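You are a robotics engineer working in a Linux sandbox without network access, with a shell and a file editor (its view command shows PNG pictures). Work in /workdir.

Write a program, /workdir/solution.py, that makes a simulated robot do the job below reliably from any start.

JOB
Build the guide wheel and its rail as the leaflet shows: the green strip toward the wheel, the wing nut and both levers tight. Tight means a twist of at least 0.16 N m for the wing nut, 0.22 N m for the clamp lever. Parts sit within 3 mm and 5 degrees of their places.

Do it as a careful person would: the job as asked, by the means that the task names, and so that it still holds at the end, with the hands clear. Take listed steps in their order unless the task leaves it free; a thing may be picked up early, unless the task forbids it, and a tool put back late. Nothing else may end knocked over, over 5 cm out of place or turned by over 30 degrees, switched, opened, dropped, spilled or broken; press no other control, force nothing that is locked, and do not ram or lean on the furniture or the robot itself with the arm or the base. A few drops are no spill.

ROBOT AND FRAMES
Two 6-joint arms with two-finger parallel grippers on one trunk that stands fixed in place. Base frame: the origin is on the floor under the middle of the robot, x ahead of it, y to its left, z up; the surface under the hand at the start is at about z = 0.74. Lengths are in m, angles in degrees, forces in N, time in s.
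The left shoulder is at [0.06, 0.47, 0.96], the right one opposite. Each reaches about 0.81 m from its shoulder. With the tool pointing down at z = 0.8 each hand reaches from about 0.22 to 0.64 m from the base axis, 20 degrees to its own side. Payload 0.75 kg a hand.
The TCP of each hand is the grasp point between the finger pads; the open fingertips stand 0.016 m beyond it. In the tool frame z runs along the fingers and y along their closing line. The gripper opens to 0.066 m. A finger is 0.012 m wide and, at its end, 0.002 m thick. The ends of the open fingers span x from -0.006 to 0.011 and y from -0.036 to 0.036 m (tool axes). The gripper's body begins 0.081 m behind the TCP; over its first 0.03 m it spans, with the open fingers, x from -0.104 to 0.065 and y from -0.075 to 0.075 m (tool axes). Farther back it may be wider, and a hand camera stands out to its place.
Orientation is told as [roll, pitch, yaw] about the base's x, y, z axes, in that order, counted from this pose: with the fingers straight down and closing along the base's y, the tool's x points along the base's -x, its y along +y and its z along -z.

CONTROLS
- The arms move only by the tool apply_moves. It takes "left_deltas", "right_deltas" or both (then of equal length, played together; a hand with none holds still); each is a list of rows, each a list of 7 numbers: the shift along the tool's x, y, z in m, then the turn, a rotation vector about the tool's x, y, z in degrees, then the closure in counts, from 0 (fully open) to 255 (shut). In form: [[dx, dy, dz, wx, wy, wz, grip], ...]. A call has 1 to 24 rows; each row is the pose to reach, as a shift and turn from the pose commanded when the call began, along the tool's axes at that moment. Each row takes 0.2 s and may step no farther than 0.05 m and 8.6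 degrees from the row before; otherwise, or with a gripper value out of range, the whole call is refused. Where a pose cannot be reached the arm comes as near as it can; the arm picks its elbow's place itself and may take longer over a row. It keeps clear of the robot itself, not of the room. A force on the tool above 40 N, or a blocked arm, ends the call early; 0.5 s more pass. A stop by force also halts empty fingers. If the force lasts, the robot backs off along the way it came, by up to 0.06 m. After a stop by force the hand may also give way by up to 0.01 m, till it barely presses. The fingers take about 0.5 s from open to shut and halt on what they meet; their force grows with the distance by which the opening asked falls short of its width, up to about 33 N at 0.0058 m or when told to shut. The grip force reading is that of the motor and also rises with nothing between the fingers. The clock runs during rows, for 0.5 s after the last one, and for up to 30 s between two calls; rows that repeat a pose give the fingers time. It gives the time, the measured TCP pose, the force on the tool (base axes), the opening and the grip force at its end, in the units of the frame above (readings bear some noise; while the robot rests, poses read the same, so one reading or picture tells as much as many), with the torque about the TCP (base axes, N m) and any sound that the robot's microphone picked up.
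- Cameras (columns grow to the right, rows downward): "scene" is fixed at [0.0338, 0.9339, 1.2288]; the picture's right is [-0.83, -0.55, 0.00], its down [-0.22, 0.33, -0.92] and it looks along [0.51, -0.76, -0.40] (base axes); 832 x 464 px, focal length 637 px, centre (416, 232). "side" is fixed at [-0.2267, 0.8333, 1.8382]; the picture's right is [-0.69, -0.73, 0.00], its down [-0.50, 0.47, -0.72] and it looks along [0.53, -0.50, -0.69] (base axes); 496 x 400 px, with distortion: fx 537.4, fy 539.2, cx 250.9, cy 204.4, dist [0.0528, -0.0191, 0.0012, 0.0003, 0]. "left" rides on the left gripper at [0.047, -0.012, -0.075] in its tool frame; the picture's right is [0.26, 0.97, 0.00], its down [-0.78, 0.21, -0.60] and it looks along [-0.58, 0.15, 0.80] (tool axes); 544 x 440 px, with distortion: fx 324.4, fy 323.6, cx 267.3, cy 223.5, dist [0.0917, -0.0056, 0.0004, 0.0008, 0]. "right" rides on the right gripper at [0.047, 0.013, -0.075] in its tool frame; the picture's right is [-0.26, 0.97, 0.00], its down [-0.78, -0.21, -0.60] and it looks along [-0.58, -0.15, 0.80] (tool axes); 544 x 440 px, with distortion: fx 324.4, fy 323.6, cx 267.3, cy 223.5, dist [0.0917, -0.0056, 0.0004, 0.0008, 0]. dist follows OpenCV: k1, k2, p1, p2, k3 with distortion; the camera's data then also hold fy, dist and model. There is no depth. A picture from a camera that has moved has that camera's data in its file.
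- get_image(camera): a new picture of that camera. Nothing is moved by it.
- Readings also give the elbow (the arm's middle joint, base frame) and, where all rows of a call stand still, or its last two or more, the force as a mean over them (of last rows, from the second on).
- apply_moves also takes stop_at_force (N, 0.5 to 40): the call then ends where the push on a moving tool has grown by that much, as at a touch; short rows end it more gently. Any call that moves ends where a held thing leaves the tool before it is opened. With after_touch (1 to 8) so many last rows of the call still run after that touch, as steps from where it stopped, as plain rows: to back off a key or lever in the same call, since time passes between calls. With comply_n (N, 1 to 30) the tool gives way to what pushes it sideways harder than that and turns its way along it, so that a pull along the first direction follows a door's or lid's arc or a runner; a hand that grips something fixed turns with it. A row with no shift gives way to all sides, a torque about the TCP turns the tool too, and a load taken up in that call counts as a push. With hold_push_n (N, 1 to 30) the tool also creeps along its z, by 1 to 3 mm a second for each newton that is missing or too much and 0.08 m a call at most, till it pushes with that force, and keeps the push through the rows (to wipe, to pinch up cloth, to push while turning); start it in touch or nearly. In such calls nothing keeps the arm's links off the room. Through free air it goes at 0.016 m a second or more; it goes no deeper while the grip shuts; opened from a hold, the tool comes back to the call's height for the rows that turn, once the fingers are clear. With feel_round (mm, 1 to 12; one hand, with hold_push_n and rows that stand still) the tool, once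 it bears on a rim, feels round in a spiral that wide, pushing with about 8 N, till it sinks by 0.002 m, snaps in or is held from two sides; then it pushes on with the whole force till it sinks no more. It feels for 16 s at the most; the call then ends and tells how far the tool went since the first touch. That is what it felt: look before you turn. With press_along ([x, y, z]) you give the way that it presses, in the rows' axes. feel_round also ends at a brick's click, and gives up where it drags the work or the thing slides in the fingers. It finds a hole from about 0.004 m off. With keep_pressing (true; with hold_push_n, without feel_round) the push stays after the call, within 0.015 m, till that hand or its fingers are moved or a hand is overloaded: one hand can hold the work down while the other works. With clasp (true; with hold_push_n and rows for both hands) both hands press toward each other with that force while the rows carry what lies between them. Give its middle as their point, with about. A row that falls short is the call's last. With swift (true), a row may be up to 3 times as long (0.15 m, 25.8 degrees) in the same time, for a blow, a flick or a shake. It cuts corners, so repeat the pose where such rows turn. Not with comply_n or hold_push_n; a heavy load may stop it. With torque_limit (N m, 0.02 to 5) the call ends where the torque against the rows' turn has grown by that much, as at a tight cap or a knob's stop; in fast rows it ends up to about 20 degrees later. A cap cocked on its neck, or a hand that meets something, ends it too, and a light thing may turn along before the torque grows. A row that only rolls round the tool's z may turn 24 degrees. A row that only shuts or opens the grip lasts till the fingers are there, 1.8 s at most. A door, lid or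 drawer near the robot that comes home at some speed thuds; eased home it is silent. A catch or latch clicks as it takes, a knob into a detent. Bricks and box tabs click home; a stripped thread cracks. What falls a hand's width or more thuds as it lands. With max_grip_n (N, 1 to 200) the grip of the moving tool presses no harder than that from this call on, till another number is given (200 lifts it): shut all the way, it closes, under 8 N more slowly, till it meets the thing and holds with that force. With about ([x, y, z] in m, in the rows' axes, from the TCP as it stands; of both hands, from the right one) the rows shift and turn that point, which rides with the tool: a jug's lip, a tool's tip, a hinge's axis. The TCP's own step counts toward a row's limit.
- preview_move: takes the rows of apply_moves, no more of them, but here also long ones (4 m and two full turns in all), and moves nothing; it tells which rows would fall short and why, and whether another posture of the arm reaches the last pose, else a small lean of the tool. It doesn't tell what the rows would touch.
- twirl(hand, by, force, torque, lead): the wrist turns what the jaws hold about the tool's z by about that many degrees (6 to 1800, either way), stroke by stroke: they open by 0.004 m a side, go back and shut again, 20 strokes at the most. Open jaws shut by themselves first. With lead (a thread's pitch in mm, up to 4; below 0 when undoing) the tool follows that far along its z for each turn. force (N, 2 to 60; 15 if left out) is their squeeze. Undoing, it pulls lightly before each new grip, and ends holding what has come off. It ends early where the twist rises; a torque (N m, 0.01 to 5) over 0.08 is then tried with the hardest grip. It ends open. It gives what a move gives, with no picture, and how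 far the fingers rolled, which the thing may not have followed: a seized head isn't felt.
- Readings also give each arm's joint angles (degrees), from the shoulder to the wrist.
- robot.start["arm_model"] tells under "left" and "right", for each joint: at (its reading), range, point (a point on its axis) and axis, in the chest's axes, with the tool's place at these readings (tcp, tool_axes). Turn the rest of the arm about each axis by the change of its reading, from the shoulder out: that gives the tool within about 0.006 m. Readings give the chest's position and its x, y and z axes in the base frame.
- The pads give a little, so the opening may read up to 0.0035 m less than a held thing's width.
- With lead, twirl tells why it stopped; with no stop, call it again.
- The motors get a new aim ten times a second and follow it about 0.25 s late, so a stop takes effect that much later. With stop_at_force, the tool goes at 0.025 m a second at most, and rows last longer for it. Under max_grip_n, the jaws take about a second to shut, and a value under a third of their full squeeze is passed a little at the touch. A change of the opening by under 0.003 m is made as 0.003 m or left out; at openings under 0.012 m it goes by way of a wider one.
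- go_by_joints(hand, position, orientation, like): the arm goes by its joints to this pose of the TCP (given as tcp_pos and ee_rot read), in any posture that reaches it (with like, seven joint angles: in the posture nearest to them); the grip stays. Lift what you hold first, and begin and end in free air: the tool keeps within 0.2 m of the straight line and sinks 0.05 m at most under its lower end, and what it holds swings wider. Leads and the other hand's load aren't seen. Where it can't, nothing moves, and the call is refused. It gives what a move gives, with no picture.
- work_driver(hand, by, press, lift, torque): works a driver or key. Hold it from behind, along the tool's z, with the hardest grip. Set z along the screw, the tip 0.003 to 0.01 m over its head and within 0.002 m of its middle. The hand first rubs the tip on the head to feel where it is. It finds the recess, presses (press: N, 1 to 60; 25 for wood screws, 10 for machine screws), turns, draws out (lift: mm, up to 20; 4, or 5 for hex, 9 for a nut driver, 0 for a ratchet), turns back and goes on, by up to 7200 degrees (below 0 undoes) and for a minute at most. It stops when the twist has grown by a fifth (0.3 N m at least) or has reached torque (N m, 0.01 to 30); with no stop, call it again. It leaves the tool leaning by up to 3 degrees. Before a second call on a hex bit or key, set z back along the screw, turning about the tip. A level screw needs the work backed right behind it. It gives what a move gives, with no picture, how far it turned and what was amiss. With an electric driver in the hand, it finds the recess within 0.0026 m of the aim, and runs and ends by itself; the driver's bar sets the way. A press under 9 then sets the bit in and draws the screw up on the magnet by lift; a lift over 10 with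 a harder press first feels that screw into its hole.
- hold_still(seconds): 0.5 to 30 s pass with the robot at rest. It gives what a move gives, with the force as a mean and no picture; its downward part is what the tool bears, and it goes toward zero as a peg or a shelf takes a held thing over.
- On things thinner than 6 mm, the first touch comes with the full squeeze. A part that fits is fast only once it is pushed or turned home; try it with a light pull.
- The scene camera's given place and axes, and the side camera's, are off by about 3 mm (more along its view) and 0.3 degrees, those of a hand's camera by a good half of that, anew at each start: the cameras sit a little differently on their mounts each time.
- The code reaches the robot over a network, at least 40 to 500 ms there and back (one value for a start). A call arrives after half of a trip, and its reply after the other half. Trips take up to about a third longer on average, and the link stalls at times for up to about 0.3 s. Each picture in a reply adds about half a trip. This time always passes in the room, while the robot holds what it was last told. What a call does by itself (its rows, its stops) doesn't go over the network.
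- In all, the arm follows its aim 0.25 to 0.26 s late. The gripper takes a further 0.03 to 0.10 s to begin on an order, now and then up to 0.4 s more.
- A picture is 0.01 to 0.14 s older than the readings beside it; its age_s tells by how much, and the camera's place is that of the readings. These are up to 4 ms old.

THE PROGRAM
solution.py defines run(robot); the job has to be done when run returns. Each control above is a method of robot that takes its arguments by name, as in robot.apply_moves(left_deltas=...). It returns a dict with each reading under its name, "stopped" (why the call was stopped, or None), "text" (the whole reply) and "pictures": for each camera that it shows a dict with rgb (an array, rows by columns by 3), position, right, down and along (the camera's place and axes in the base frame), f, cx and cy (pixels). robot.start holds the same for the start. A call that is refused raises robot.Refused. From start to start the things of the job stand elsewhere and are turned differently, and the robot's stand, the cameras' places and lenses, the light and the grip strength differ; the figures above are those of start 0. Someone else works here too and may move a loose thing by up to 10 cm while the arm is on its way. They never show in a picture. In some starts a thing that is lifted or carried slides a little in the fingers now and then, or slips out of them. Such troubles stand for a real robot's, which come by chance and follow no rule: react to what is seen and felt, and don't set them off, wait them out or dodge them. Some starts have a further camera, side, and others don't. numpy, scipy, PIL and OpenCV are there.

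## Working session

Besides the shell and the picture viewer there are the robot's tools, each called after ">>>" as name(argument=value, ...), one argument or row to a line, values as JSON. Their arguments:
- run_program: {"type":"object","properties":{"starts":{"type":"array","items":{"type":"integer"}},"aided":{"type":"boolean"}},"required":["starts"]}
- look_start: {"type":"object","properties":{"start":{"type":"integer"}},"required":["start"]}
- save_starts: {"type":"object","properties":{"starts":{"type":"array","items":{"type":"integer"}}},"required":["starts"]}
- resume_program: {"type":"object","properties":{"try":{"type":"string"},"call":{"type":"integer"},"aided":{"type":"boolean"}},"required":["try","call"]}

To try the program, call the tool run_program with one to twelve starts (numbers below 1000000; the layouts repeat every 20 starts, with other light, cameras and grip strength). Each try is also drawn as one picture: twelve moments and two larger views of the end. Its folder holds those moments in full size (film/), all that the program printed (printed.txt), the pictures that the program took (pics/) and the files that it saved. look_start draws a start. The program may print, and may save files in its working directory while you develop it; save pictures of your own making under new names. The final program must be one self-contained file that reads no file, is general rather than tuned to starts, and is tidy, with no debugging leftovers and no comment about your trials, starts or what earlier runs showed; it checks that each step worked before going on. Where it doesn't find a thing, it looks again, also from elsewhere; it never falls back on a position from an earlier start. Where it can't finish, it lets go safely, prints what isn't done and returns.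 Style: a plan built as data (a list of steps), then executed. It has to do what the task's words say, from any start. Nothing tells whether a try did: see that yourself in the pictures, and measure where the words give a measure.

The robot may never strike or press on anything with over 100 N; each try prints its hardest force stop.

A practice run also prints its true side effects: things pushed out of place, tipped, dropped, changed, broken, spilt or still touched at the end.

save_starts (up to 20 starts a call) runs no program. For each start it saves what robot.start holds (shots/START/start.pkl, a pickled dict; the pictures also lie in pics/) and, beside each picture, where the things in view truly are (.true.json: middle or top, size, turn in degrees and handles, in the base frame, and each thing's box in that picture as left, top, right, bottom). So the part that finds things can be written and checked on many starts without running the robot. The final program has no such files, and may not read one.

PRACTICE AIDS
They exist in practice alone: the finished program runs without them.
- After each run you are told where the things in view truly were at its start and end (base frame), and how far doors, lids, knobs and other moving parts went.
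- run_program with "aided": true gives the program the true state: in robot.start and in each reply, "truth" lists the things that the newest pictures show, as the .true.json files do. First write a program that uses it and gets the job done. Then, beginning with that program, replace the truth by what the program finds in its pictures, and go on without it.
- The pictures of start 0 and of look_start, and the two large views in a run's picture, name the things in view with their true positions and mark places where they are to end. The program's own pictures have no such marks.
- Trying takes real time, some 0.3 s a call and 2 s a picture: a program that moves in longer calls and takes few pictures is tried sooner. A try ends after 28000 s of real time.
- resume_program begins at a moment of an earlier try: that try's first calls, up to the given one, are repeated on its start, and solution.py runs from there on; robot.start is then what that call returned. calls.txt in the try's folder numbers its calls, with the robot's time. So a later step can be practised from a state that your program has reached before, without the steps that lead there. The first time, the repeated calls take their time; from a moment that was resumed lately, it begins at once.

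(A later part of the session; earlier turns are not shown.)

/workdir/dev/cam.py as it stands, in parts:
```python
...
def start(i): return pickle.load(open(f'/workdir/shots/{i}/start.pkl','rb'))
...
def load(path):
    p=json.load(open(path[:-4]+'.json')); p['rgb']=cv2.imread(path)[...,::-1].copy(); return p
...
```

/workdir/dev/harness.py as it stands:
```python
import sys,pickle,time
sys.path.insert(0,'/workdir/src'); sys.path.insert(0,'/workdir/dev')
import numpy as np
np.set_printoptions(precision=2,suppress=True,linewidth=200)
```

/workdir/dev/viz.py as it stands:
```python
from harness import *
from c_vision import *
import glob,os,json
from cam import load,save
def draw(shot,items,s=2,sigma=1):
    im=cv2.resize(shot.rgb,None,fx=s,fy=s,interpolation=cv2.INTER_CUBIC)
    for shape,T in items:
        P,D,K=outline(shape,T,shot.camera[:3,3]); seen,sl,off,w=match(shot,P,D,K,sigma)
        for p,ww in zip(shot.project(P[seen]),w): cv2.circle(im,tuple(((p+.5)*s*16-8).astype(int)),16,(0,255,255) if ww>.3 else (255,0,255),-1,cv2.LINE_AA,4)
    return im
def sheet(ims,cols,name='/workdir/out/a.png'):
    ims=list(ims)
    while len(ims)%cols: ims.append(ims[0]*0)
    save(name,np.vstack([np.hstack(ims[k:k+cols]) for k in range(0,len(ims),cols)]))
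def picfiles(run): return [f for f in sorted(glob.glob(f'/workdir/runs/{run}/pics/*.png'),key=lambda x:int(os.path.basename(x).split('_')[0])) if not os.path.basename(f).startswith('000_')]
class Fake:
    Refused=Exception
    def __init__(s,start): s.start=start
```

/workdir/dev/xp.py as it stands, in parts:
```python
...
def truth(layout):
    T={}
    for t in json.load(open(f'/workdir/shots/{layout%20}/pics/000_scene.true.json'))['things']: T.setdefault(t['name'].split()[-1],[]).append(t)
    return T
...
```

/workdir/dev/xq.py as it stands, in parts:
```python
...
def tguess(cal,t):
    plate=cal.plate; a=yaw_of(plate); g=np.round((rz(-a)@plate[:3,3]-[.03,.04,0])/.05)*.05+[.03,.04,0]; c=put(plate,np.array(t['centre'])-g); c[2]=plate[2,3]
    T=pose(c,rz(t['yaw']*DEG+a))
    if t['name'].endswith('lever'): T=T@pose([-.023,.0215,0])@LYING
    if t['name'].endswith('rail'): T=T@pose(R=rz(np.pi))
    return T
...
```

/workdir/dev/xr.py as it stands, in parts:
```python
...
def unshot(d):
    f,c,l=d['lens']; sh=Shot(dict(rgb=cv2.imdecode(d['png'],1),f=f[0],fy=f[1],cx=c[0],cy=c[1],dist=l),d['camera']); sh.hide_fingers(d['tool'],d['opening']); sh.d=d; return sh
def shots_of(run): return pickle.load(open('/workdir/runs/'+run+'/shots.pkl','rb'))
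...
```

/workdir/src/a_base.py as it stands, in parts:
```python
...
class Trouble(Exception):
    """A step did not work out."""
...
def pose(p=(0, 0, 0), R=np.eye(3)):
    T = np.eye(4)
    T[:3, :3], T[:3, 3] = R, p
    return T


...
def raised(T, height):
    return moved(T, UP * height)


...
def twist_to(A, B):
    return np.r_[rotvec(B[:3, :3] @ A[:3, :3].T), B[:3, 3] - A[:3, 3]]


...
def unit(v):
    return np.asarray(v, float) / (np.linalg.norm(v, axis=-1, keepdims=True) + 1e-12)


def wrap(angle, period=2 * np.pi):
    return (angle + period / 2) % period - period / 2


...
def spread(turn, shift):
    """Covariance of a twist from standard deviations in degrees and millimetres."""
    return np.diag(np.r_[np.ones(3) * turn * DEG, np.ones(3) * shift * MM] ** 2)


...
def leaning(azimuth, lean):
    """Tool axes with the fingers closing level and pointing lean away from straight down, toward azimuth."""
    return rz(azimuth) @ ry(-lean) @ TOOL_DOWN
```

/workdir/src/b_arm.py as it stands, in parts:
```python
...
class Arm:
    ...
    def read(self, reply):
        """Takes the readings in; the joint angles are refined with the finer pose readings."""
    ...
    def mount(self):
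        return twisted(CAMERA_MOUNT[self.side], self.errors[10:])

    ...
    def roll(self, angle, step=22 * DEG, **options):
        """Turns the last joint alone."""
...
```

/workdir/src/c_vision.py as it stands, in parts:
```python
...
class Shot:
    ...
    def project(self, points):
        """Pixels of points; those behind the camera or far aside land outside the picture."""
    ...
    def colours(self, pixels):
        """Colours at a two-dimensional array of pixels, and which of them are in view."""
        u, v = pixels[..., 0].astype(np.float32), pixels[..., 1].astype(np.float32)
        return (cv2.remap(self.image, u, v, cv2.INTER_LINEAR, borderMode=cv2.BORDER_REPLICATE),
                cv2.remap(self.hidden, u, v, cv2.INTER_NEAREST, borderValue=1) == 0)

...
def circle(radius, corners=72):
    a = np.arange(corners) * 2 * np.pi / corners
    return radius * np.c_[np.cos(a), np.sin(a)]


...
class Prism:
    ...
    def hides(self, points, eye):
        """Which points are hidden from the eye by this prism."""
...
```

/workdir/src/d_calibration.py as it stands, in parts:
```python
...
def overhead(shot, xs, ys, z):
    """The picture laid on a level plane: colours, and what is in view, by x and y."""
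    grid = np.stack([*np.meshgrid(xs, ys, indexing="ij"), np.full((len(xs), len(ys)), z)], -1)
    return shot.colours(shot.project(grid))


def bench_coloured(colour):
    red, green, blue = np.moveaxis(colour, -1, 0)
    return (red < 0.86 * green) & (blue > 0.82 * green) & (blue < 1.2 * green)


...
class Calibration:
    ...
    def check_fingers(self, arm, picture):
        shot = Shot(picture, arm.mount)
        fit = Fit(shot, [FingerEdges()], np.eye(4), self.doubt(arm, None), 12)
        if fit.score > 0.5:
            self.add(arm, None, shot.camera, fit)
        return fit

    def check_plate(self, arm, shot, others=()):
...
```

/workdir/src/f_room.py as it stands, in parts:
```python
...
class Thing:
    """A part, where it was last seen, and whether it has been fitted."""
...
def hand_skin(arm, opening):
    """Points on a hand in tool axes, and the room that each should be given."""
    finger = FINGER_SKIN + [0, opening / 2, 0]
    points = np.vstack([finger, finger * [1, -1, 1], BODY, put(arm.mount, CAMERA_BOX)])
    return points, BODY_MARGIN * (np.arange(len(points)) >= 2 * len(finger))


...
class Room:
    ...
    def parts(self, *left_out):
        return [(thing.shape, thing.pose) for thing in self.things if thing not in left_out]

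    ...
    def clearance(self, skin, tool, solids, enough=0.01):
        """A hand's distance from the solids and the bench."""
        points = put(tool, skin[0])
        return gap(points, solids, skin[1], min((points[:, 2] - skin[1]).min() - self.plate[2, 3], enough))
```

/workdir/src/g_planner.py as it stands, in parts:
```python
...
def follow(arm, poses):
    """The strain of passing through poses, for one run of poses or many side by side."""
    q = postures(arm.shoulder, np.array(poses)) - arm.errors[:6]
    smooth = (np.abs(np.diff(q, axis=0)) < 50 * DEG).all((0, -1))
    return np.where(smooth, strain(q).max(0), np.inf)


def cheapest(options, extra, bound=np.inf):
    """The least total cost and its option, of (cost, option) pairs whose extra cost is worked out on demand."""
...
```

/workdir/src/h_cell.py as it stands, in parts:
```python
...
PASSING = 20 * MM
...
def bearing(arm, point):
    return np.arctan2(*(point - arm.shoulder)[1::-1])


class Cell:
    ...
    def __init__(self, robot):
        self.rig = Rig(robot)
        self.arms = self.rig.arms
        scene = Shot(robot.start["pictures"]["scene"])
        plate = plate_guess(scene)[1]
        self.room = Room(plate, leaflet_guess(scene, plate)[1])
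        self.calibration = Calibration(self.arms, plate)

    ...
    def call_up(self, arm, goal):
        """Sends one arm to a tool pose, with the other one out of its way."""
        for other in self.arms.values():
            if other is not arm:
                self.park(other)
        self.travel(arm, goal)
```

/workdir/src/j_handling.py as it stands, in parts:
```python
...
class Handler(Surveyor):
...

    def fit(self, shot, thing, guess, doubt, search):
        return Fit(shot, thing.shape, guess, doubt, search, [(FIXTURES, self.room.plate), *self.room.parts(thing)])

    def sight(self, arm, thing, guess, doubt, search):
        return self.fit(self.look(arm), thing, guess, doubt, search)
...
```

>>> run_program(
  starts=[8,15,18,19,9,12,4,17],
)

```text
start 8: the program ran to its end; ended at 134 s after 133 calls; force stops 0; side effects: none; picture: runs/036_start8/film.png
truly, at the start (base frame, m): bronze bush middle [0.371, -0.316, 0.747], turned 131.0 degrees; wheel disc middle [0.514, 0.172, 0.765], turned -91.0 degrees; wheel tyre middle [0.701, 0.26, 0.758], turned 41.0 degrees; wheel hub middle [0.532, 0.4, 0.759], turned -24.0 degrees; ball bearing middle [0.367, -0.404, 0.748], turned 31.0 degrees; black spacer middle [0.41, 0.005, 0.746], turned -166.0 degrees; guide rail middle [0.565, -0.344, 0.748], turned -6.0 degrees; post sleeve middle [0.406, -0.542, 0.761], turned -64.0 degrees; post sleeve middle [0.621, -0.437, 0.761], turned -30.0 degrees; wing nut middle [0.416, 0.311, 0.752], turned 1.0 degrees; clamp lever middle [0.691, -0.261, 0.752], turned 113.0 degrees; clamp lever middle [0.598, -0.573, 0.752], turned 94.0 degrees
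truly, at the end (base frame, m): bronze bush middle [0.371, -0.316, 0.747], turned 131.0 degrees; wheel disc middle [0.514, 0.172, 0.765], turned -91.0 degrees; wheel tyre middle [0.701, 0.26, 0.758], turned 41.0 degrees; wheel hub middle [0.532, 0.4, 0.759], turned -24.0 degrees; ball bearing middle [0.367, -0.404, 0.748], turned 31.0 degrees; black spacer middle [0.41, 0.005, 0.746], turned -166.0 degrees; guide rail middle [0.565, -0.344, 0.748], turned -6.0 degrees; post sleeve middle [0.406, -0.542, 0.761], turned -64.0 degrees; post sleeve middle [0.621, -0.437, 0.761], turned -30.0 degrees; wing nut middle [0.416, 0.311, 0.752], turned 1.0 degrees; clamp lever middle [0.691, -0.261, 0.752], turned 113.0 degrees; clamp lever middle [0.598, -0.573, 0.752], turned 94.0 degrees
checkpoint cal call 62
checkpoint swept call 133
16 [ 531.73 -108.4   739.23] -0.1101663692434676

start 15: the program ran to its end; ended at 149 s after 139 calls; force stops 0; side effects: none; picture: runs/036_start15/film.png
truly, at the start (base frame, m): bronze bush middle [0.373, -0.23, 0.747], turned 175.0 degrees; wheel disc middle [0.424, 0.345, 0.765], turned -90.0 degrees; wheel tyre middle [0.611, 0.269, 0.758], turned 44.0 degrees; wheel hub middle [0.537, 0.534, 0.759], turned 80.0 degrees; ball bearing middle [0.585, -0.259, 0.748], turned -52.0 degrees; black spacer middle [0.682, 0.412, 0.746], turned -147.0 degrees; guide rail middle [0.467, -0.16, 0.748], turned -6.0 degrees; post sleeve middle [0.37, 0.051, 0.761], turned 17.0 degrees; post sleeve middle [0.454, -0.42, 0.761], turned 161.0 degrees; wing nut middle [0.462, 0.203, 0.752], turned 179.0 degrees; clamp lever middle [0.629, -0.053, 0.757], turned 156.0 degrees; clamp lever middle [0.541, -0.381,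 0.752], turned 70.0 degrees
truly, at the end (base frame, m): bronze bush middle [0.373, -0.23, 0.747], turned 175.0 degrees; wheel disc middle [0.424, 0.345, 0.765], turned -90.0 degrees; wheel tyre middle [0.611, 0.269, 0.758], turned 44.0 degrees; wheel hub middle [0.537, 0.534, 0.759], turned 80.0 degrees; ball bearing middle [0.585, -0.259, 0.748], turned -52.0 degrees; black spacer middle [0.682, 0.412, 0.746], turned -147.0 degrees; guide rail middle [0.467, -0.16, 0.748], turned -6.0 degrees; post sleeve middle [0.37, 0.051, 0.761], turned 17.0 degrees; post sleeve middle [0.454, -0.42, 0.761], turned 161.0 degrees; wing nut middle [0.462, 0.203, 0.752], turned 179.0 degrees; clamp lever middle [0.629, -0.053, 0.757], turned 156.0 degrees; clamp lever middle [0.541, -0.381, 0.752], turned 70.0 degrees
checkpoint cal call 70
checkpoint swept call 139
18 [479.99  38.63 740.11] -0.2036692766752772

start 18: the program ran to its end; ended at 147 s after 139 calls; force stops 0; side effects: none; picture: runs/036_start18/film.png
truly, at the start (base frame, m): bronze bush middle [0.538, -0.263, 0.747], turned -148.0 degrees; wheel disc middle [0.441, 0.321, 0.765], turned -83.0 degrees; wheel tyre middle [0.625, 0.254, 0.758], turned -28.0 degrees; wheel hub middle [0.634, 0.414, 0.759], turned -75.0 degrees; ball bearing middle [0.343, -0.144, 0.748], turned 99.0 degrees; black spacer middle [0.58, 0.517, 0.746], turned 156.0 degrees; guide rail middle [0.606, -0.341, 0.748], turned 177.0 degrees; post sleeve middle [0.352, -0.076, 0.761], turned 110.0 degrees; post sleeve middle [0.693, -0.226, 0.761], turned -9.0 degrees; wing nut middle [0.423, 0.454, 0.752], turned -74.0 degrees; clamp lever middle [0.63, -0.09, 0.757], turned 162.0 degrees; clamp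 lever middle [0.379, -0.265, 0.752], turned 98.0 degrees
truly, at the end (base frame, m): bronze bush middle [0.538, -0.263, 0.747], turned -148.0 degrees; wheel disc middle [0.441, 0.321, 0.765], turned -83.0 degrees; wheel tyre middle [0.625, 0.254, 0.758], turned -28.0 degrees; wheel hub middle [0.634, 0.414, 0.759], turned -75.0 degrees; ball bearing middle [0.343, -0.144, 0.748], turned 99.0 degrees; black spacer middle [0.58, 0.517, 0.746], turned 156.0 degrees; guide rail middle [0.606, -0.341, 0.748], turned 177.0 degrees; post sleeve middle [0.352, -0.076, 0.761], turned 110.0 degrees; post sleeve middle [0.693, -0.226, 0.761], turned -9.0 degrees; wing nut middle [0.423, 0.454, 0.752], turned -74.0 degrees; clamp lever middle [0.63, -0.09, 0.757], turned 162.0 degrees; clamp lever middle [0.379, -0.265, 0.752], turned 98.0 degrees
checkpoint cal call 70
checkpoint swept call 139
18 [478.45 -10.22 739.72] 0.07249475295298757

start 19: the program ran to its end; ended at 141 s after 131 calls; force stops 0; side effects: none; picture: runs/036_start19/film.png
truly, at the start (base frame, m): bronze bush middle [0.364, -0.504, 0.747], turned 17.0 degrees; wheel disc middle [0.476, 0.223, 0.765], turned -80.0 degrees; wheel tyre middle [0.649, 0.167, 0.758], turned -89.0 degrees; wheel hub middle [0.73, 0.309, 0.759], turned 82.0 degrees; ball bearing middle [0.395, -0.341, 0.748], turned 61.0 degrees; black spacer middle [0.444, -0.044, 0.746], turned -99.0 degrees; guide rail middle [0.559, -0.251, 0.748], turned 4.0 degrees; post sleeve middle [0.524, -0.344, 0.761], turned -4.0 degrees; post sleeve middle [0.517, -0.428, 0.761], turned -64.0 degrees; wing nut middle [0.451, 0.349, 0.752], turned 3.0 degrees; clamp lever middle [0.626, -0.338, 0.752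], turned 97.0 degrees; clamp lever middle [0.777, -0.326, 0.752], turned -76.0 degrees
truly, at the end (base frame, m): bronze bush middle [0.364, -0.504, 0.747], turned 17.0 degrees; wheel disc middle [0.476, 0.223, 0.765], turned -80.0 degrees; wheel tyre middle [0.649, 0.167, 0.758], turned -89.0 degrees; wheel hub middle [0.73, 0.309, 0.759], turned 82.0 degrees; ball bearing middle [0.395, -0.341, 0.748], turned 61.0 degrees; black spacer middle [0.444, -0.044, 0.746], turned -99.0 degrees; guide rail middle [0.559, -0.251, 0.748], turned 4.0 degrees; post sleeve middle [0.524, -0.344, 0.761], turned -4.0 degrees; post sleeve middle [0.517, -0.428, 0.761], turned -64.0 degrees; wing nut middle [0.451, 0.349, 0.752], turned 3.0 degrees; clamp lever middle [0.626, -0.338, 0.752], turned 97.0 degrees; clamp lever middle [0.777, -0.326, 0.752], turned -76.0 degrees
checkpoint cal call 62
checkpoint swept call 131
16 [523.61 -59.87 740.09] 0.15034125584486574

start 9: the program ran to its end; ended at 149 s after 139 calls; force stops 0; side effects: none; picture: runs/036_start9/film.png
truly, at the start (base frame, m): bronze bush middle [0.386, -0.363, 0.747], turned -75.0 degrees; wheel disc middle [0.334, 0.302, 0.765], turned 146.0 degrees; wheel tyre middle [0.632, 0.203, 0.758], turned 98.0 degrees; wheel hub middle [0.558, 0.407, 0.759], turned 177.0 degrees; ball bearing middle [0.57, -0.487, 0.748], turned 46.0 degrees; black spacer middle [0.375, 0.466, 0.746], turned -76.0 degrees; guide rail middle [0.452, -0.2, 0.748], turned -9.0 degrees; post sleeve middle [0.642, -0.155, 0.761], turned -46.0 degrees; post sleeve middle [0.35, -0.292, 0.761], turned -67.0 degrees; wing nut middle [0.306, 0.449, 0.752], turned 0.0 degrees; clamp lever middle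 [0.312, -0.098, 0.752], turned 34.0 degrees; clamp lever middle [0.371, -0.473, 0.752], turned -44.0 degrees
truly, at the end (base frame, m): bronze bush middle [0.386, -0.363, 0.747], turned -75.0 degrees; wheel disc middle [0.334, 0.302, 0.765], turned 146.0 degrees; wheel tyre middle [0.632, 0.203, 0.758], turned 98.0 degrees; wheel hub middle [0.558, 0.407, 0.759], turned 177.0 degrees; ball bearing middle [0.57, -0.487, 0.748], turned 46.0 degrees; black spacer middle [0.375, 0.466, 0.746], turned -76.0 degrees; guide rail middle [0.452, -0.2, 0.748], turned -9.0 degrees; post sleeve middle [0.642, -0.155, 0.761], turned -46.0 degrees; post sleeve middle [0.35, -0.292, 0.761], turned -67.0 degrees; wing nut middle [0.306, 0.449, 0.752], turned 0.0 degrees; clamp lever middle [0.312, -0.098, 0.752], turned 34.0 degrees; clamp lever middle [0.371, -0.473, 0.752], turned -44.0 degrees
checkpoint cal call 70
checkpoint swept call 139
18 [433.91  -8.78 738.83] 0.08197027169360209

start 12: the program ran to its end; ended at 159 s after 140 calls; force stops 0; side effects: none; picture: runs/036_start12/film.png
truly, at the start (base frame, m): bronze bush middle [0.311, -0.014, 0.747], turned -96.0 degrees; wheel disc middle [0.32, 0.31, 0.765], turned -90.0 degrees; wheel tyre middle [0.561, 0.269, 0.758], turned -114.0 degrees; wheel hub middle [0.338, 0.487, 0.759], turned 11.0 degrees; ball bearing middle [0.39, -0.378, 0.748], turned -111.0 degrees; black spacer middle [0.453, 0.369, 0.746], turned 114.0 degrees; guide rail middle [0.455, -0.156, 0.748], turned 0.0 degrees; post sleeve middle [0.616, -0.093, 0.761], turned 95.0 degrees; post sleeve middle [0.663, -0.376, 0.761], turned 21.0 degrees; wing nut middle [0.592, 0.403, 0.752], turned 110.0 degrees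; clamp lever middle [0.461, -0.251, 0.752], turned 130.0 degrees; clamp lever middle [0.344, -0.264, 0.752], turned -92.0 degrees
truly, at the end (base frame, m): bronze bush middle [0.311, -0.014, 0.747], turned -96.0 degrees; wheel disc middle [0.32, 0.31, 0.765], turned -90.0 degrees; wheel tyre middle [0.561, 0.269, 0.758], turned -114.0 degrees; wheel hub middle [0.338, 0.487, 0.759], turned 11.0 degrees; ball bearing middle [0.39, -0.378, 0.748], turned -111.0 degrees; black spacer middle [0.453, 0.369, 0.746], turned 114.0 degrees; guide rail middle [0.455, -0.156, 0.748], turned 0.0 degrees; post sleeve middle [0.616, -0.093, 0.761], turned 95.0 degrees; post sleeve middle [0.663, -0.376, 0.761], turned 21.0 degrees; wing nut middle [0.592, 0.403, 0.752], turned 110.0 degrees; clamp lever middle [0.461, -0.251, 0.752], turned 130.0 degrees; clamp lever middle [0.344, -0.264, 0.752], turned -92.0 degrees
checkpoint cal call 71
checkpoint swept call 140
18 [435.53  37.52 740.48] -0.39579439068305483

start 4: the program ran to its end; ended at 166 s after 140 calls; force stops 0; side effects: none; picture: runs/036_start4/film.png
truly, at the start (base frame, m): bronze bush middle [0.663, -0.509, 0.747], turned 120.0 degrees; wheel disc middle [0.365, 0.197, 0.765], turned 33.0 degrees; wheel tyre middle [0.558, 0.136, 0.758], turned -104.0 degrees; wheel hub middle [0.718, 0.281, 0.759], turned 83.0 degrees; ball bearing middle [0.315, -0.367, 0.748], turned 113.0 degrees; black spacer middle [0.256, 0.368, 0.746], turned 164.0 degrees; guide rail middle [0.473, -0.304, 0.748], turned 0.0 degrees; post sleeve middle [0.511, -0.523, 0.761], turned 166.0 degrees; post sleeve middle [0.363, -0.452, 0.761], turned 105.0 degrees; wing nut middle [0.316, 0.443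, 0.752], turned -51.0 degrees; clamp lever middle [0.39, -0.563, 0.752], turned -15.0 degrees; clamp lever middle [0.478, -0.378, 0.752], turned -11.0 degrees; leaflet middle [0.773, -0.167, 0.873], turned -83.0 degrees
truly, at the end (base frame, m): bronze bush middle [0.663, -0.509, 0.747], turned 120.0 degrees; wheel disc middle [0.365, 0.197, 0.765], turned 33.0 degrees; wheel tyre middle [0.558, 0.136, 0.758], turned -104.0 degrees; wheel hub middle [0.718, 0.281, 0.759], turned 83.0 degrees; ball bearing middle [0.315, -0.367, 0.748], turned 113.0 degrees; black spacer middle [0.256, 0.368, 0.746], turned 164.0 degrees; guide rail middle [0.473, -0.304, 0.748], turned 0.0 degrees; post sleeve middle [0.511, -0.523, 0.761], turned 166.0 degrees; post sleeve middle [0.363, -0.452, 0.761], turned 105.0 degrees; wing nut middle [0.316, 0.443, 0.752], turned -51.0 degrees; clamp lever middle [0.39, -0.563, 0.752], turned -15.0 degrees; clamp lever middle [0.478, -0.378, 0.752], turned -11.0 degrees
checkpoint cal call 70
checkpoint swept call 140
18 [ 424.5  -109.89  740.43] 0.09962060802603805

start 17: the program ran to its end; ended at 160 s after 141 calls; force stops 0; side effects: none; picture: runs/036_start17/film.png
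truly, at the start (base frame, m): bronze bush middle [0.693, -0.186, 0.747], turned 34.0 degrees; wheel disc middle [0.402, 0.271, 0.765], turned 164.0 degrees; wheel tyre middle [0.601, 0.579, 0.758], turned 177.0 degrees; wheel hub middle [0.607, 0.278, 0.759], turned 88.0 degrees; ball bearing middle [0.357, -0.128, 0.748], turned -132.0 degrees; black spacer middle [0.385, 0.43, 0.746], turned 79.0 degrees; guide rail middle [0.551, -0.451, 0.748], turned 178.0 degrees; post sleeve middle [0.453, -0.139, 0.761], turned -77.0 degrees; post sleeve middle [0.459, -0.375, 0.761], turned -177.0 degrees; wing nut middle [0.368, 0.581, 0.752], turned -88.0 degrees; clamp lever middle [0.366, -0.022, 0.752], turned 74.0 degrees; clamp lever middle [0.55, -0.225, 0.752], turned -35.0 degrees
truly, at the end (base frame, m): bronze bush middle [0.693, -0.186, 0.747], turned 34.0 degrees; wheel disc middle [0.402, 0.271, 0.765], turned 164.0 degrees; wheel tyre middle [0.601, 0.579, 0.758], turned 177.0 degrees; wheel hub middle [0.607, 0.278, 0.759], turned 88.0 degrees; ball bearing middle [0.357, -0.128, 0.748], turned -132.0 degrees; black spacer middle [0.385, 0.43, 0.746], turned 79.0 degrees; guide rail middle [0.551, -0.451, 0.748], turned 178.0 degrees; post sleeve middle [0.453, -0.139, 0.761], turned -77.0 degrees; post sleeve middle [0.459, -0.375, 0.761], turned -177.0 degrees; wing nut middle [0.368, 0.581, 0.752], turned -88.0 degrees; clamp lever middle [0.366, -0.022, 0.752], turned 74.0 degrees; clamp lever middle [0.55, -0.225, 0.752], turned -35.0 degrees
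checkpoint cal call 71
checkpoint swept call 141
18 [481.63  34.8  739.87] -1.0066371879168616
```

```bash
cd /workdir/dev; cat > fd0.py <<'EOF'
from xr import *
def load_run(run):
    n,cell=pickle.load(open(f'/workdir/runs/{run}/swept.pkl','rb')); i=int(run.split('start')[1].split('_')[0])
    shots=[unshot(d) for d in shots_of(run) if 'sweep' in d['who'] or '<listcomp>' in d['who']]
    T=[(k,tguess(cell.calibration,t)) for k,ts in truth(i).items() for t in ts if k in SHAPES]
    return cell,shots,T
RUNS=['036_start%d'%i for i in (8,15,18,19,9,12,4,17)]
if __name__=='__main__':
    ims=[]
    for run in RUNS:
        cell,shots,T=load_run(run); P=cell.room.plate
        xs,ys=P[0,3]+np.arange(-.22,.4,.002),P[1,3]+np.arange(-.66,.66,.002); acc=0;n=1e-6; B=[]
        for sh in shots:
            c,seen=overhead(sh,xs,ys,P[2,3]+.016); b=np.median(c[seen&bench_coloured(c)],0); B.append(b)
            G=np.stack([*np.meshgrid(xs,ys,indexing='ij'),np.full((len(xs),len(ys)),.756)],-1); w=seen*unit(sh.camera[:3,3]-G)[...,2]**8
            acc=acc+c/b*[62,100,100]*w[...,None]; n=n+w
        print(run,len(shots),np.min(B,0),np.max(B,0)); ims.append(np.clip(acc/n[...,None],0,255).astype(np.uint8)[::-1,::-1])
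    sheet(ims,2)
EOF
python3 fd0.py
```

```text
036_start8 22 [ 75.6  102.95  98.09] [ 99.3  130.91 125.42]
036_start15 22 [ 72.33 101.59 100.74] [103.63 137.94 134.66]
036_start18 22 [ 85.12 114.9  109.56] [108.58 145.8  142.4 ]
036_start19 22 [73.84 97.13 92.56] [102.37 140.54 141.86]
036_start9 22 [65.53 88.84 85.84] [ 95.83 129.19 126.  ]
036_start12 22 [63.74 93.46 95.18] [ 91.47 127.91 122.17]
036_start4 22 [ 80.44 113.1  110.42] [112.37 156.64 153.09]
036_start17 22 [ 74.55 102.39 101.05] [ 89.03 125.98 126.82]
```

View /workdir/out/a.png

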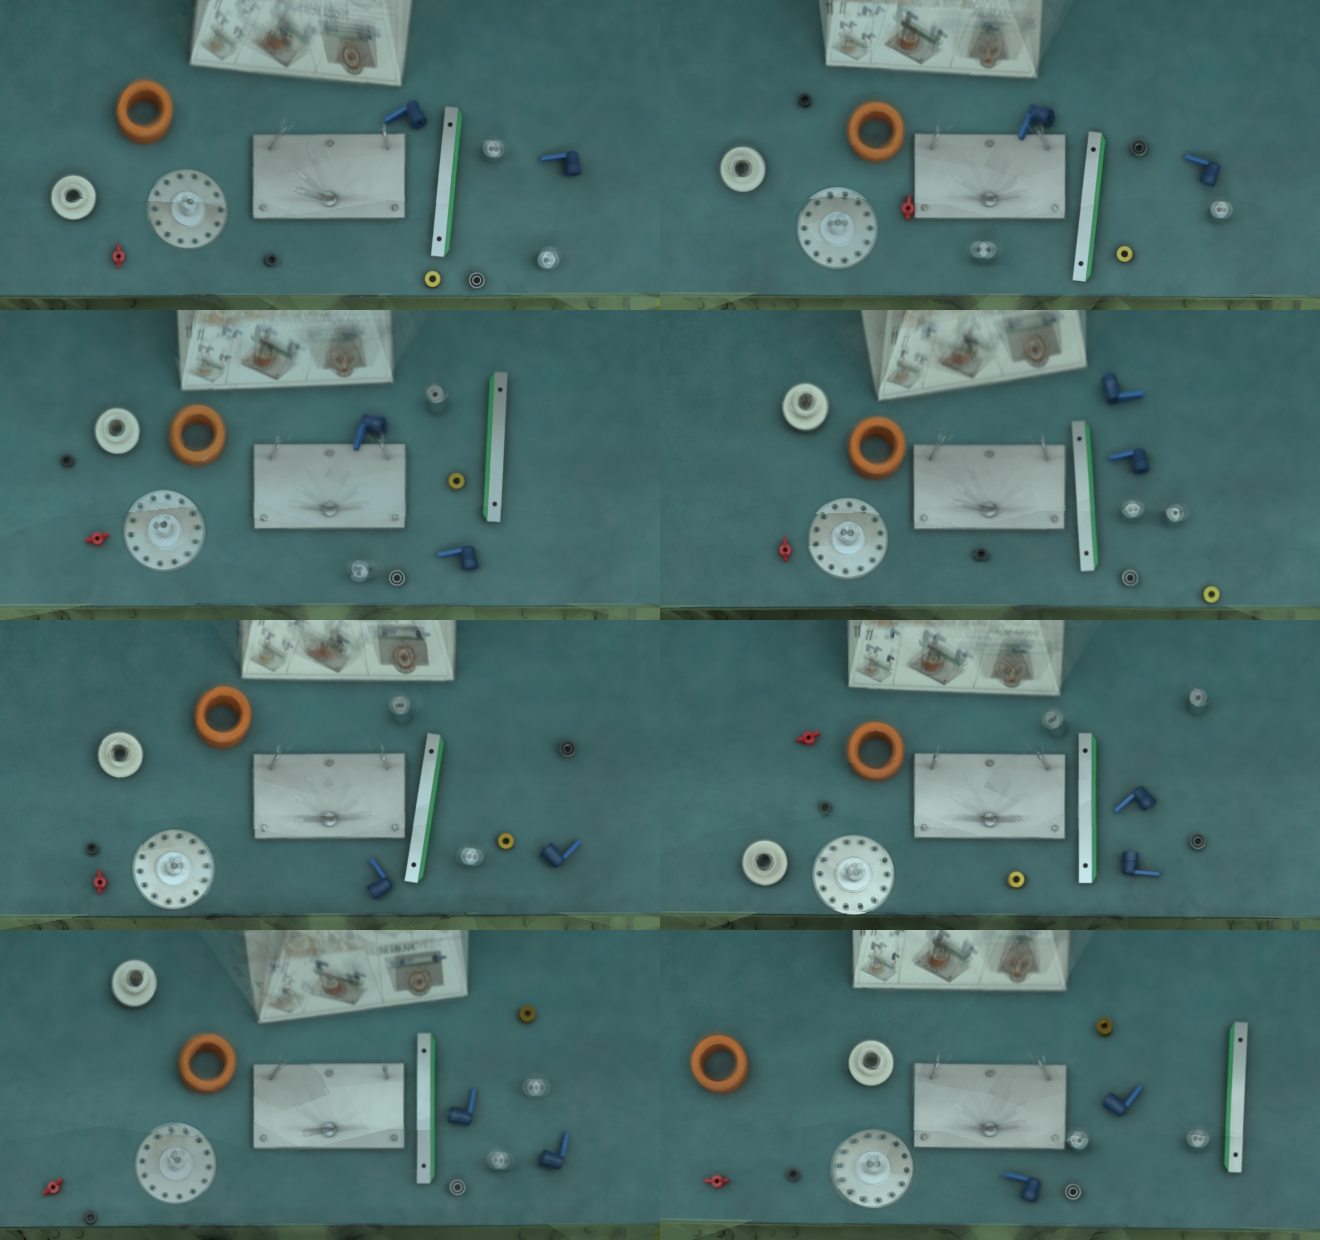

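```bash
cd /workdir/dev; cat > fd1.py <<'EOF'
from fd0 import *
ring=lambda r,z: np.c_[circle(r*MM,16),np.full(16,z*MM)]
SAMP={'bush':ring(11,14.2),'disc':ring(50,3.5),'tyre':ring(45,35.8),'hub':ring(35,24),'bearing':ring(14.6,16),'spacer':ring(9,11.9),'nut':ring(8,15.4),'sleeve':ring(11,42),
 'rail':np.c_[np.linspace(-.1,.1,16),np.zeros(16),np.full(16,.0158)],'strip':np.c_[np.linspace(-.1,.1,16),np.full(16,.0175),np.full(16,.0154)],'lever':np.c_[np.zeros((16,2)),np.linspace(.008,.036,16)],'bench':ring(24,0)}
D={k:[] for k in SAMP}
for run in RUNS:
    cell,shots,T=load_run(run); P=cell.room.plate
    xs,ys=P[0,3]+np.arange(-.18,.3,.01),P[1,3]+np.arange(-.6,.6,.01)
    for sh in shots:
        c,seen=overhead(sh,xs,ys,P[2,3]); b=np.median(c[seen&bench_coloured(c)],0)
        for k,t in T:
            for kk in [k]+['strip']*(k=='rail')+['bench']*(k in('bush','spacer')):
                c,seen=sh.colours(sh.project(put(t,SAMP[kk]))[None])
                if seen.all() and unit(sh.camera[:3,3]-t[:3,3])[2]>.6:
                    r,g,bb=np.median(c[0],0)/b; D[kk].append([r/g,bb/g,g])
for k,v in D.items():
    p=np.percentile(v,[2,15,50,85,98],axis=0).T; print('%-8s'%k,len(v),'r/g',p[0],'b/g',p[1],'g',p[2])
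EOF
python3 fd1.py
```

```text
bush     37 r/g [1.35 1.49 1.77 1.85 1.9 ] b/g [0.35 0.37 0.41 0.49 0.57] g [0.71 0.8  1.24 1.67 1.88]
disc     28 r/g [1.37 1.42 1.46 1.47 1.49] b/g [0.94 0.94 0.94 0.96 1.01] g [1.13 1.21 1.37 1.81 2.13]
tyre     39 r/g [2.25 2.38 2.51 2.6  2.66] b/g [0.5  0.5  0.52 0.56 0.57] g [0.99 1.02 1.05 1.08 1.12]
hub      32 r/g [1.37 1.4  1.43 1.46 1.48] b/g [0.92 0.92 0.92 0.94 0.95] g [1.73 1.79 1.86 1.93 1.96]
bearing  36 r/g [1.18 1.21 1.28 1.34 1.39] b/g [0.98 0.99 1.   1.01 1.02] g [0.65 0.69 0.88 1.17 1.48]
spacer   33 r/g [1.26 1.29 1.34 1.37 1.39] b/g [0.99 0.99 1.   1.01 1.02] g [0.43 0.46 0.57 0.68 0.8 ]
nut      35 r/g [2.82 3.16 4.21 4.83 5.53] b/g [1.01 1.02 1.05 1.08 1.1 ] g [0.46 0.5  0.6  0.77 0.86]
sleeve   79 r/g [1.31 1.36 1.39 1.42 1.44] b/g [0.97 0.98 0.99 1.02 1.03] g [1.19 1.35 1.55 1.96 2.17]
rail     26 r/g [1.35 1.38 1.4  1.42 1.45] b/g [0.98 0.98 0.99 1.   1.01] g [1.3  1.38 1.49 1.71 1.84]
strip    26 r/g [0.49 0.6  0.71 0.78 0.84] b/g [0.61 0.66 0.74 0.8  0.86] g [0.73 0.83 1.   1.19 1.3 ]
lever    86 r/g [0.88 0.93 1.02 1.11 1.18] b/g [1.24 1.29 1.36 1.42 1.44] g [0.54 0.62 0.68 0.79 0.92]
bench    62 r/g [0.99 1.01 1.04 1.08 1.12] b/g [0.94 0.98 1.   1.   1.01] g [0.87 0.89 0.95 1.   1.05]
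```

```bash
cd /workdir; cat > src/i_survey.py <<'EOF'
from h_cell import *  # DEV


# ---------------------------------------------------------------- finding the parts

SIGHT_LINE = unit([-0.36, 0, 0.93])
HIGH = BENCH + 0.195
# Views of the plate: distance, and the hand's lean, turn and roll.
PLATE_VIEWS = [(0.38, 10, 0, 0), (0.34, 25, 55, 0), (0.34, 25, -55, 0), (0.33, 30, 0, 70), (0.33, 30, 0, -70),
               (0.34, 40, 0, 0), (0.3, 35, 30, -30), (0.3, 35, -30, 30)]
PATCHES = [(-0.2, 0.06), (-0.2, 0.22), (-0.2, 0.38), (-0.2, 0.52), (-0.06, 0.46), (-0.06, 0.3), (-0.06, 0.13),
           (0.12, 0.08), (0.12, 0.23), (0.12, 0.38), (0.12, 0.53)]
CELL = 2.5 * MM

# Bounds on red over green, blue over green and green, each taken relative to the bench.
COLOURS = {"orange": [(2.05, 0, 0), (9, 0.75, 9)], "red": [(2.05, 0.8, 0), (99, 1.5, 9)],
           "bronze": [(1.15, 0, 0), (2.05, 0.68, 9)], "blue": [(0, 1.17, 0), (1.6, 9, 9)],
           "green": [(0, 0, 0), (0.93, 0.9, 9)], "pale": [(1.2, 0.82, 0.95), (1.7, 1.14, 9)],
           "grey": [(1.14, 0.82, 0), (1.7, 1.14, 9)], "black": [(1.14, 0.82, 0), (1.7, 1.14, 0.85)]}
# How the parts look from above: their colours, the height (mm) of the face that shows them, and how they lie.
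Look = namedtuple("Look", "colours height turns rests", defaults=([0], [np.eye(4)]))
LOOKS = {"tyre": Look(["orange"], 32), "disc": Look(["pale"], 4), "rail": Look(["pale", "green"], 16, range(0, 180, 3)),
         "hub": Look(["pale"], 26), "lever": Look(["blue"], 18, range(0, 360, 10), [LYING]),
         "nut": Look(["red"], 16, range(0, 180, 15)), "bush": Look(["bronze"], 14), "sleeve": Look(["pale"], 42),
         "bearing": Look(["grey"], 16), "spacer": Look(["black"], 11)}
KIT = {kind: 2 if kind in ("sleeve", "lever") else 1 for kind in LOOKS}


def chart(shots, grid, colours, known):
    """How much the pictures agree on showing one of the colours at level points, where known solids do not account for it."""
    total, weights = 0, 1e-3
    for shot in shots:
        free = 1 - shot.hidden
        for shape, T in known:
            for prism in shape:
                pixels = shot.project(put(T, prism.skin(20 * MM)))
                cv2.fillConvexPoly(free, cv2.convexHull(pixels.round().astype(np.int32)), 0)
        pixels = shot.project(grid).astype(np.float32)
        colour, seen = shot.colours(pixels)
        bench = colour[::4, ::4][(seen & bench_coloured(colour))[::4, ::4]]
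        if len(bench) > 20:
            red, green, blue = np.moveaxis(colour / np.median(bench, 0) + 1e-3, -1, 0)
            traits = np.dstack([red / green, blue / green, green])
            shown = np.any([cv2.inRange(traits, *np.array(COLOURS[name], float)) for name in colours], 0)
            weight = cv2.remap(free, pixels, None, cv2.INTER_NEAREST) * unit(shot.camera[:3, 3] - grid)[..., 2] ** 6
            total, weights = total + weight * shown, weights + weight
    return (total / weights + np.zeros(grid.shape[:2])).astype(np.float32)


def stencil(thing, T):
    """Weights that compare the inside of a part's outline with a band round it."""
    size = int(np.abs(put(T, thing.skin)[:, :2]).max() / CELL) + 5
    points = np.c_[np.mgrid[-size:size + 1, -size:size + 1].reshape(2, -1).T * CELL, np.full((2 * size + 1) ** 2, -MM)]
    inside = np.any([prism.hides(put(inv(T), points), put(inv(T), 10 * UP)) for prism in thing.shape], 0)
    inside = inside.reshape(2 * size + 1, -1).astype(np.float32)
    band = cv2.dilate(inside, cv2.getStructuringElement(cv2.MORPH_ELLIPSE, (7, 7))) - inside
    return inside / inside.sum() - band / band.sum()


class Surveyor(Cell):
    """Calibrates the arms on the plate, and finds the parts on the bench."""

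    def view(self, arm, target, distance, lean, turn=0, roll=0, lowest=HIGH):
        """A picture of a point, with the hand leaning more than asked where its reach or the room call for that."""
        skin, solids, options = hand_skin(arm, JAW), self.room.solids(), []
        for more in range(0, 61, 5):
            R = leaning(bearing(arm, target) + turn * DEG, (lean + more) * DEG) @ rz(roll * DEG)
            T = pose(target - R @ (arm.mount[:3, 3] * [1, 0, 1] + distance * SIGHT_LINE), R)
            T = raised(T, max(lowest - T[2, 3], 0))
            options.append((follow(arm, [T]) + more / 3, T))
        T = cheapest(options, lambda T: 0 if self.room.clearance(skin, T, solids, PASSING) >= PASSING else np.inf)[1]
        if T is None:
            raise Trouble(f"the {arm.side} arm cannot take a view")
        self.call_up(arm, T)
        return self.look(arm)

    def calibrate(self):
        for arm in self.arms.values():
            self.calibration.check_fingers(arm, self.rig.robot.start["pictures"][arm.side])
        for arm, view in itertools.product(self.arms.values(), PLATE_VIEWS):
            try:
                self.calibration.check_plate(arm, self.view(arm, put(self.room.plate, [0.05, 0, 0]), *view))
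            except Trouble:
                continue
            self.room.plate = self.calibration.plate

    def sweep(self):
        return [self.view(arm, put(self.room.plate, [x, y * arm.sign, 0]), 0.4, -10)
                for arm in reversed(self.arms.values()) for x, y in PATCHES]

    def fit(self, shot, thing, guess, doubt, search):
        return Fit(shot, thing.shape, guess, doubt, search, [(FIXTURES, self.room.plate), *self.room.parts(thing)])

    def likely_poses(self, shots, thing):
        """Merits and rough poses of the patches on the bench that are most like a part."""
        look, plate = LOOKS[thing.kind], self.room.plate
        xs, ys = (np.arange(low, high, CELL) for low, high in BENCH_TOP.T)
        grid = put(plate, np.dstack([*np.meshgrid(xs, ys, indexing="ij"), np.full((len(xs), len(ys)), look.height * MM)]))
        greyish = {"pale", "grey"} & set(look.colours)
        evidence = chart(shots, grid, look.colours, self.room.solids(thing)[0 if greyish else 1:])
        turned = [pose(R=rz(turn * DEG)) @ rest for turn in look.turns for rest in look.rests]
        merits = np.array([cv2.filter2D(evidence, -1, stencil(thing, T), borderType=cv2.BORDER_CONSTANT) for T in turned])
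        for _ in range(3):
            k, i, j = np.unravel_index(merits.argmax(), merits.shape)
            for turn in (0, np.pi) if thing.kind == "rail" else (0,):
                yield merits[k, i, j], plate @ pose([xs[i], ys[j], 0], rz(turn)) @ turned[k]
            merits[:, np.hypot(xs[:, None] - xs[i], ys - ys[j]) < 0.03] = 0

    def confirm(self, shots, thing, guess):
        """How well a part's edges match the pictures that show it best, and its pose there."""
        def worth(shot):
            ray = shot.camera[:3, 3] - guess[:3, 3]
            return shot.colours(shot.project(put(guess, thing.skin))[None])[1].mean() ** 3 * ray[2] / (ray @ ray)

        doubt = spread(6 if thing.kind == "lever" else [0.3, 0.3, 6], [3, 3, 1])
        fits = [self.fit(shot, thing, guess, doubt, 4) for shot in sorted(shots, key=worth)[-2:]]
        best = max(fits, key=lambda fit: fit.support)
        return sum(fit.support for fit in fits) / max(sum(fit.count for fit in fits), 12), best.pose
EOF
python3 - <<'EOF'
s=open('/workdir/src/j_handling.py').read()
s=s.replace('''    def fit(self, shot, thing, guess, doubt, search):
        return Fit(shot, thing.shape, guess, doubt, search, [(FIXTURES, self.room.plate), *self.room.parts(thing)])

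''','')
open('/workdir/src/j_handling.py','w').write(s)
EOF
cd dev; cat > fd2.py <<'EOF'
from fd0 import *
for run in RUNS[:int(sys.argv[1])] if len(sys.argv)>1 else RUNS:
    cell,shots,T=load_run(run); t0=time.time(); o=[]
    for sh in shots: sh.quiet=1
    for kind,n in KIT.items():
        for _ in range(n):
            t=Thing(kind,np.eye(4)); R=[(m,*cell.confirm(shots,t,g)) for m,g in cell.likely_poses(shots,t)]
            R.sort(key=lambda r:-r[0]*r[1]); t.pose=R[0][2]; cell.room.things.append(t)
            e=min((twist_to(tt,t.pose) for k,tt in T if k==kind),key=lambda e:np.linalg.norm(e[3:]))
            nxt=[r for r in R if np.linalg.norm(r[2][:3,3]-t.pose[:3,3])>.02 and min(np.linalg.norm(tt[:3,3]-r[2][:3,3]) for k,tt in T if k==kind)>.02 or kind=='rail' and r is not R[0]]
            o.append('%s %.2f*%.2f (%.2f*%.2f) %.0fmm'%(kind[:3],*R[0][:2],*nxt[0][:2],np.linalg.norm(e[3:5])*1e3)+(' %.0fd'%(wrap(e[2],np.pi if kind=='nut' else 2*np.pi)/DEG) if kind in('nut','lever','rail') else ''))
    print(run,'%.0fs'%(time.time()-t0),' | '.join(o))
EOF
python3 fd2.py
```

```text
036_start8 39s tyr 0.52*0.88 (0.08*0.06) 1mm | dis 0.76*0.88 (0.33*0.05) 1mm | rai 0.72*0.91 (0.72*0.70) 4mm 0d | hub 0.76*0.84 (0.11*0.06) 1mm | lev 0.72*0.73 (0.57*0.26) 4mm -1d | lev 0.58*0.74 (0.47*0.28) 1mm 1d | nut 0.78*0.73 (0.10*0.13) 1mm 0d | bus 0.75*0.73 (0.05*0.02) 1mm | sle 0.89*0.74 (0.34*0.10) 3mm | sle 0.86*0.76 (0.34*0.10) 2mm | bea 0.68*0.81 (0.46*0.24) 2mm | spa 0.75*0.74 (0.24*0.17) 1mm
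036_start15 35s tyr 0.60*0.88 (0.07*0.05) 1mm | dis 0.77*0.88 (0.36*0.06) 1mm | rai 0.68*0.89 (0.68*0.67) 4mm -0d | hub 0.81*0.84 (0.12*0.05) 2mm | lev 0.78*0.70 (0.57*0.26) 1mm -1d | lev 0.57*0.67 (0.48*0.18) 1mm -1d | nut 0.69*0.73 (0.07*0.11) 1mm 0d | bus 0.73*0.72 (0.02*0.02) 1mm | sle 0.91*0.73 (0.38*0.10) 1mm | sle 0.89*0.66 (0.38*0.10) 1mm | bea 0.77*0.77 (0.45*0.21) 1mm | spa 0.75*0.80 (0.34*0.16) 2mm
036_start18 36s tyr 0.57*0.87 (0.07*0.04) 0mm | dis 0.74*0.87 (0.34*0.07) 0mm | rai 0.68*0.62 (0.59*0.59) 5mm 0d | hub 0.72*0.82 (0.11*0.05) 1mm | lev 0.76*0.75 (0.58*0.24) 1mm -0d | lev 0.59*0.62 (0.50*0.13) 1mm -3d | nut 0.65*0.75 (0.07*0.15) 1mm -1d | bus 0.71*0.78 (0.04*0.05) 1mm | sle 0.87*0.72 (0.38*0.12) 1mm | sle 0.86*0.64 (0.21*0.34) 0mm | bea 0.67*0.77 (0.45*0.23) 1mm | spa 0.73*0.71 (0.34*0.15) 1mm
036_start19 36s tyr 0.55*0.86 (0.07*0.05) 1mm | dis 0.73*0.90 (0.34*0.05) 0mm | rai 0.63*0.73 (0.63*0.59) 5mm -0d | hub 0.65*0.77 (0.11*0.06) 2mm | lev 0.68*0.68 (0.53*0.22) 2mm -0d | lev 0.55*0.65 (0.49*0.23) 3mm 0d | nut 0.74*0.72 (0.10*0.10) 1mm 0d | bus 0.73*0.73 (0.04*0.05) 6mm | sle 0.82*0.62 (0.26*0.24) 2mm | sle 0.79*0.62 (0.26*0.24) 2mm | bea 0.58*0.60 (0.46*0.26) 3mm | spa 0.75*0.81 (0.32*0.14) 1mm
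036_start9 37s tyr 0.52*0.89 (0.07*0.02) 1mm | dis 0.74*0.92 (0.35*0.10) 0mm | rai 0.66*0.89 (0.66*0.69) 3mm -0d | hub 0.80*0.80 (0.11*0.09) 1mm | lev 0.78*0.65 (0.61*0.23) 1mm -0d | lev 0.76*0.59 (0.61*0.23) 2mm -1d | nut 0.79*0.79 (0.09*0.13) 1mm 0d | bus 0.74*0.76 (0.04*0.05) 2mm | sle 0.87*0.67 (0.41*0.05) 2mm | sle 0.91*0.63 (0.41*0.05) 0mm | bea 0.79*0.72 (0.47*0.24) 1mm | spa 0.76*0.68 (0.35*0.15) 0mm
036_start12 35s tyr 0.62*0.87 (0.08*0.03) 0mm | dis 0.75*0.95 (0.34*0.07) 0mm | rai 0.67*0.87 (0.58*0.64) 5mm 0d | hub 0.84*0.73 (0.11*0.06) 1mm | lev 0.77*0.73 (0.60*0.20) 2mm -1d | lev 0.80*0.63 (0.60*0.20) 1mm 1d | nut 0.61*0.77 (0.05*0.18) 0mm -0d | bus 0.69*0.82 (0.03*0.02) 0mm | sle 0.92*0.69 (0.15*0.27) 1mm | sle 0.90*0.70 (0.15*0.27) 1mm | bea 0.79*0.83 (0.44*0.23) 1mm | spa 0.77*0.48 (0.27*0.16) 1mm
036_start4 37s tyr 0.61*0.88 (0.07*0.08) 1mm | dis 0.76*0.92 (0.35*0.07) 1mm | rai 0.66*0.76 (0.66*0.58) 4mm -0d | hub 0.68*0.76 (0.10*0.04) 0mm | lev 0.78*0.64 (0.60*0.25) 2mm -1d | lev 0.76*0.66 (0.60*0.25) 3mm -0d | nut 0.70*0.72 (0.05*0.14) 0mm 0d | bus 0.67*0.64 (0.08*0.08) 2mm | sle 0.84*0.67 (0.32*0.21) 2mm | sle 0.84*0.63 (0.32*0.21) 4mm | bea 0.56*0.63 (0.60*0.29) 1mm | spa 0.62*0.58 (0.23*0.09) 1mm
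036_start17 39s tyr 0.62*0.84 (0.07*0.04) 3mm | dis 0.73*0.90 (0.34*0.07) 1mm | rai 0.62*0.81 (0.62*0.61) 5mm 0d | hub 0.78*0.81 (0.13*0.06) 1mm | lev 0.72*0.64 (0.59*0.26) 2mm -0d | lev 0.73*0.63 (0.56*0.24) 1mm -0d | nut 0.75*0.75 (0.09*0.17) 3mm -0d | bus 0.63*0.71 (0.02*0.04) 1mm | sle 0.89*0.66 (0.36*0.03) 2mm | sle 0.85*0.68 (0.24*0.25) 2mm | bea 0.70*0.71 (0.49*0.24) 2mm | spa 0.71*0.59 (0.23*0.15) 2mm
```

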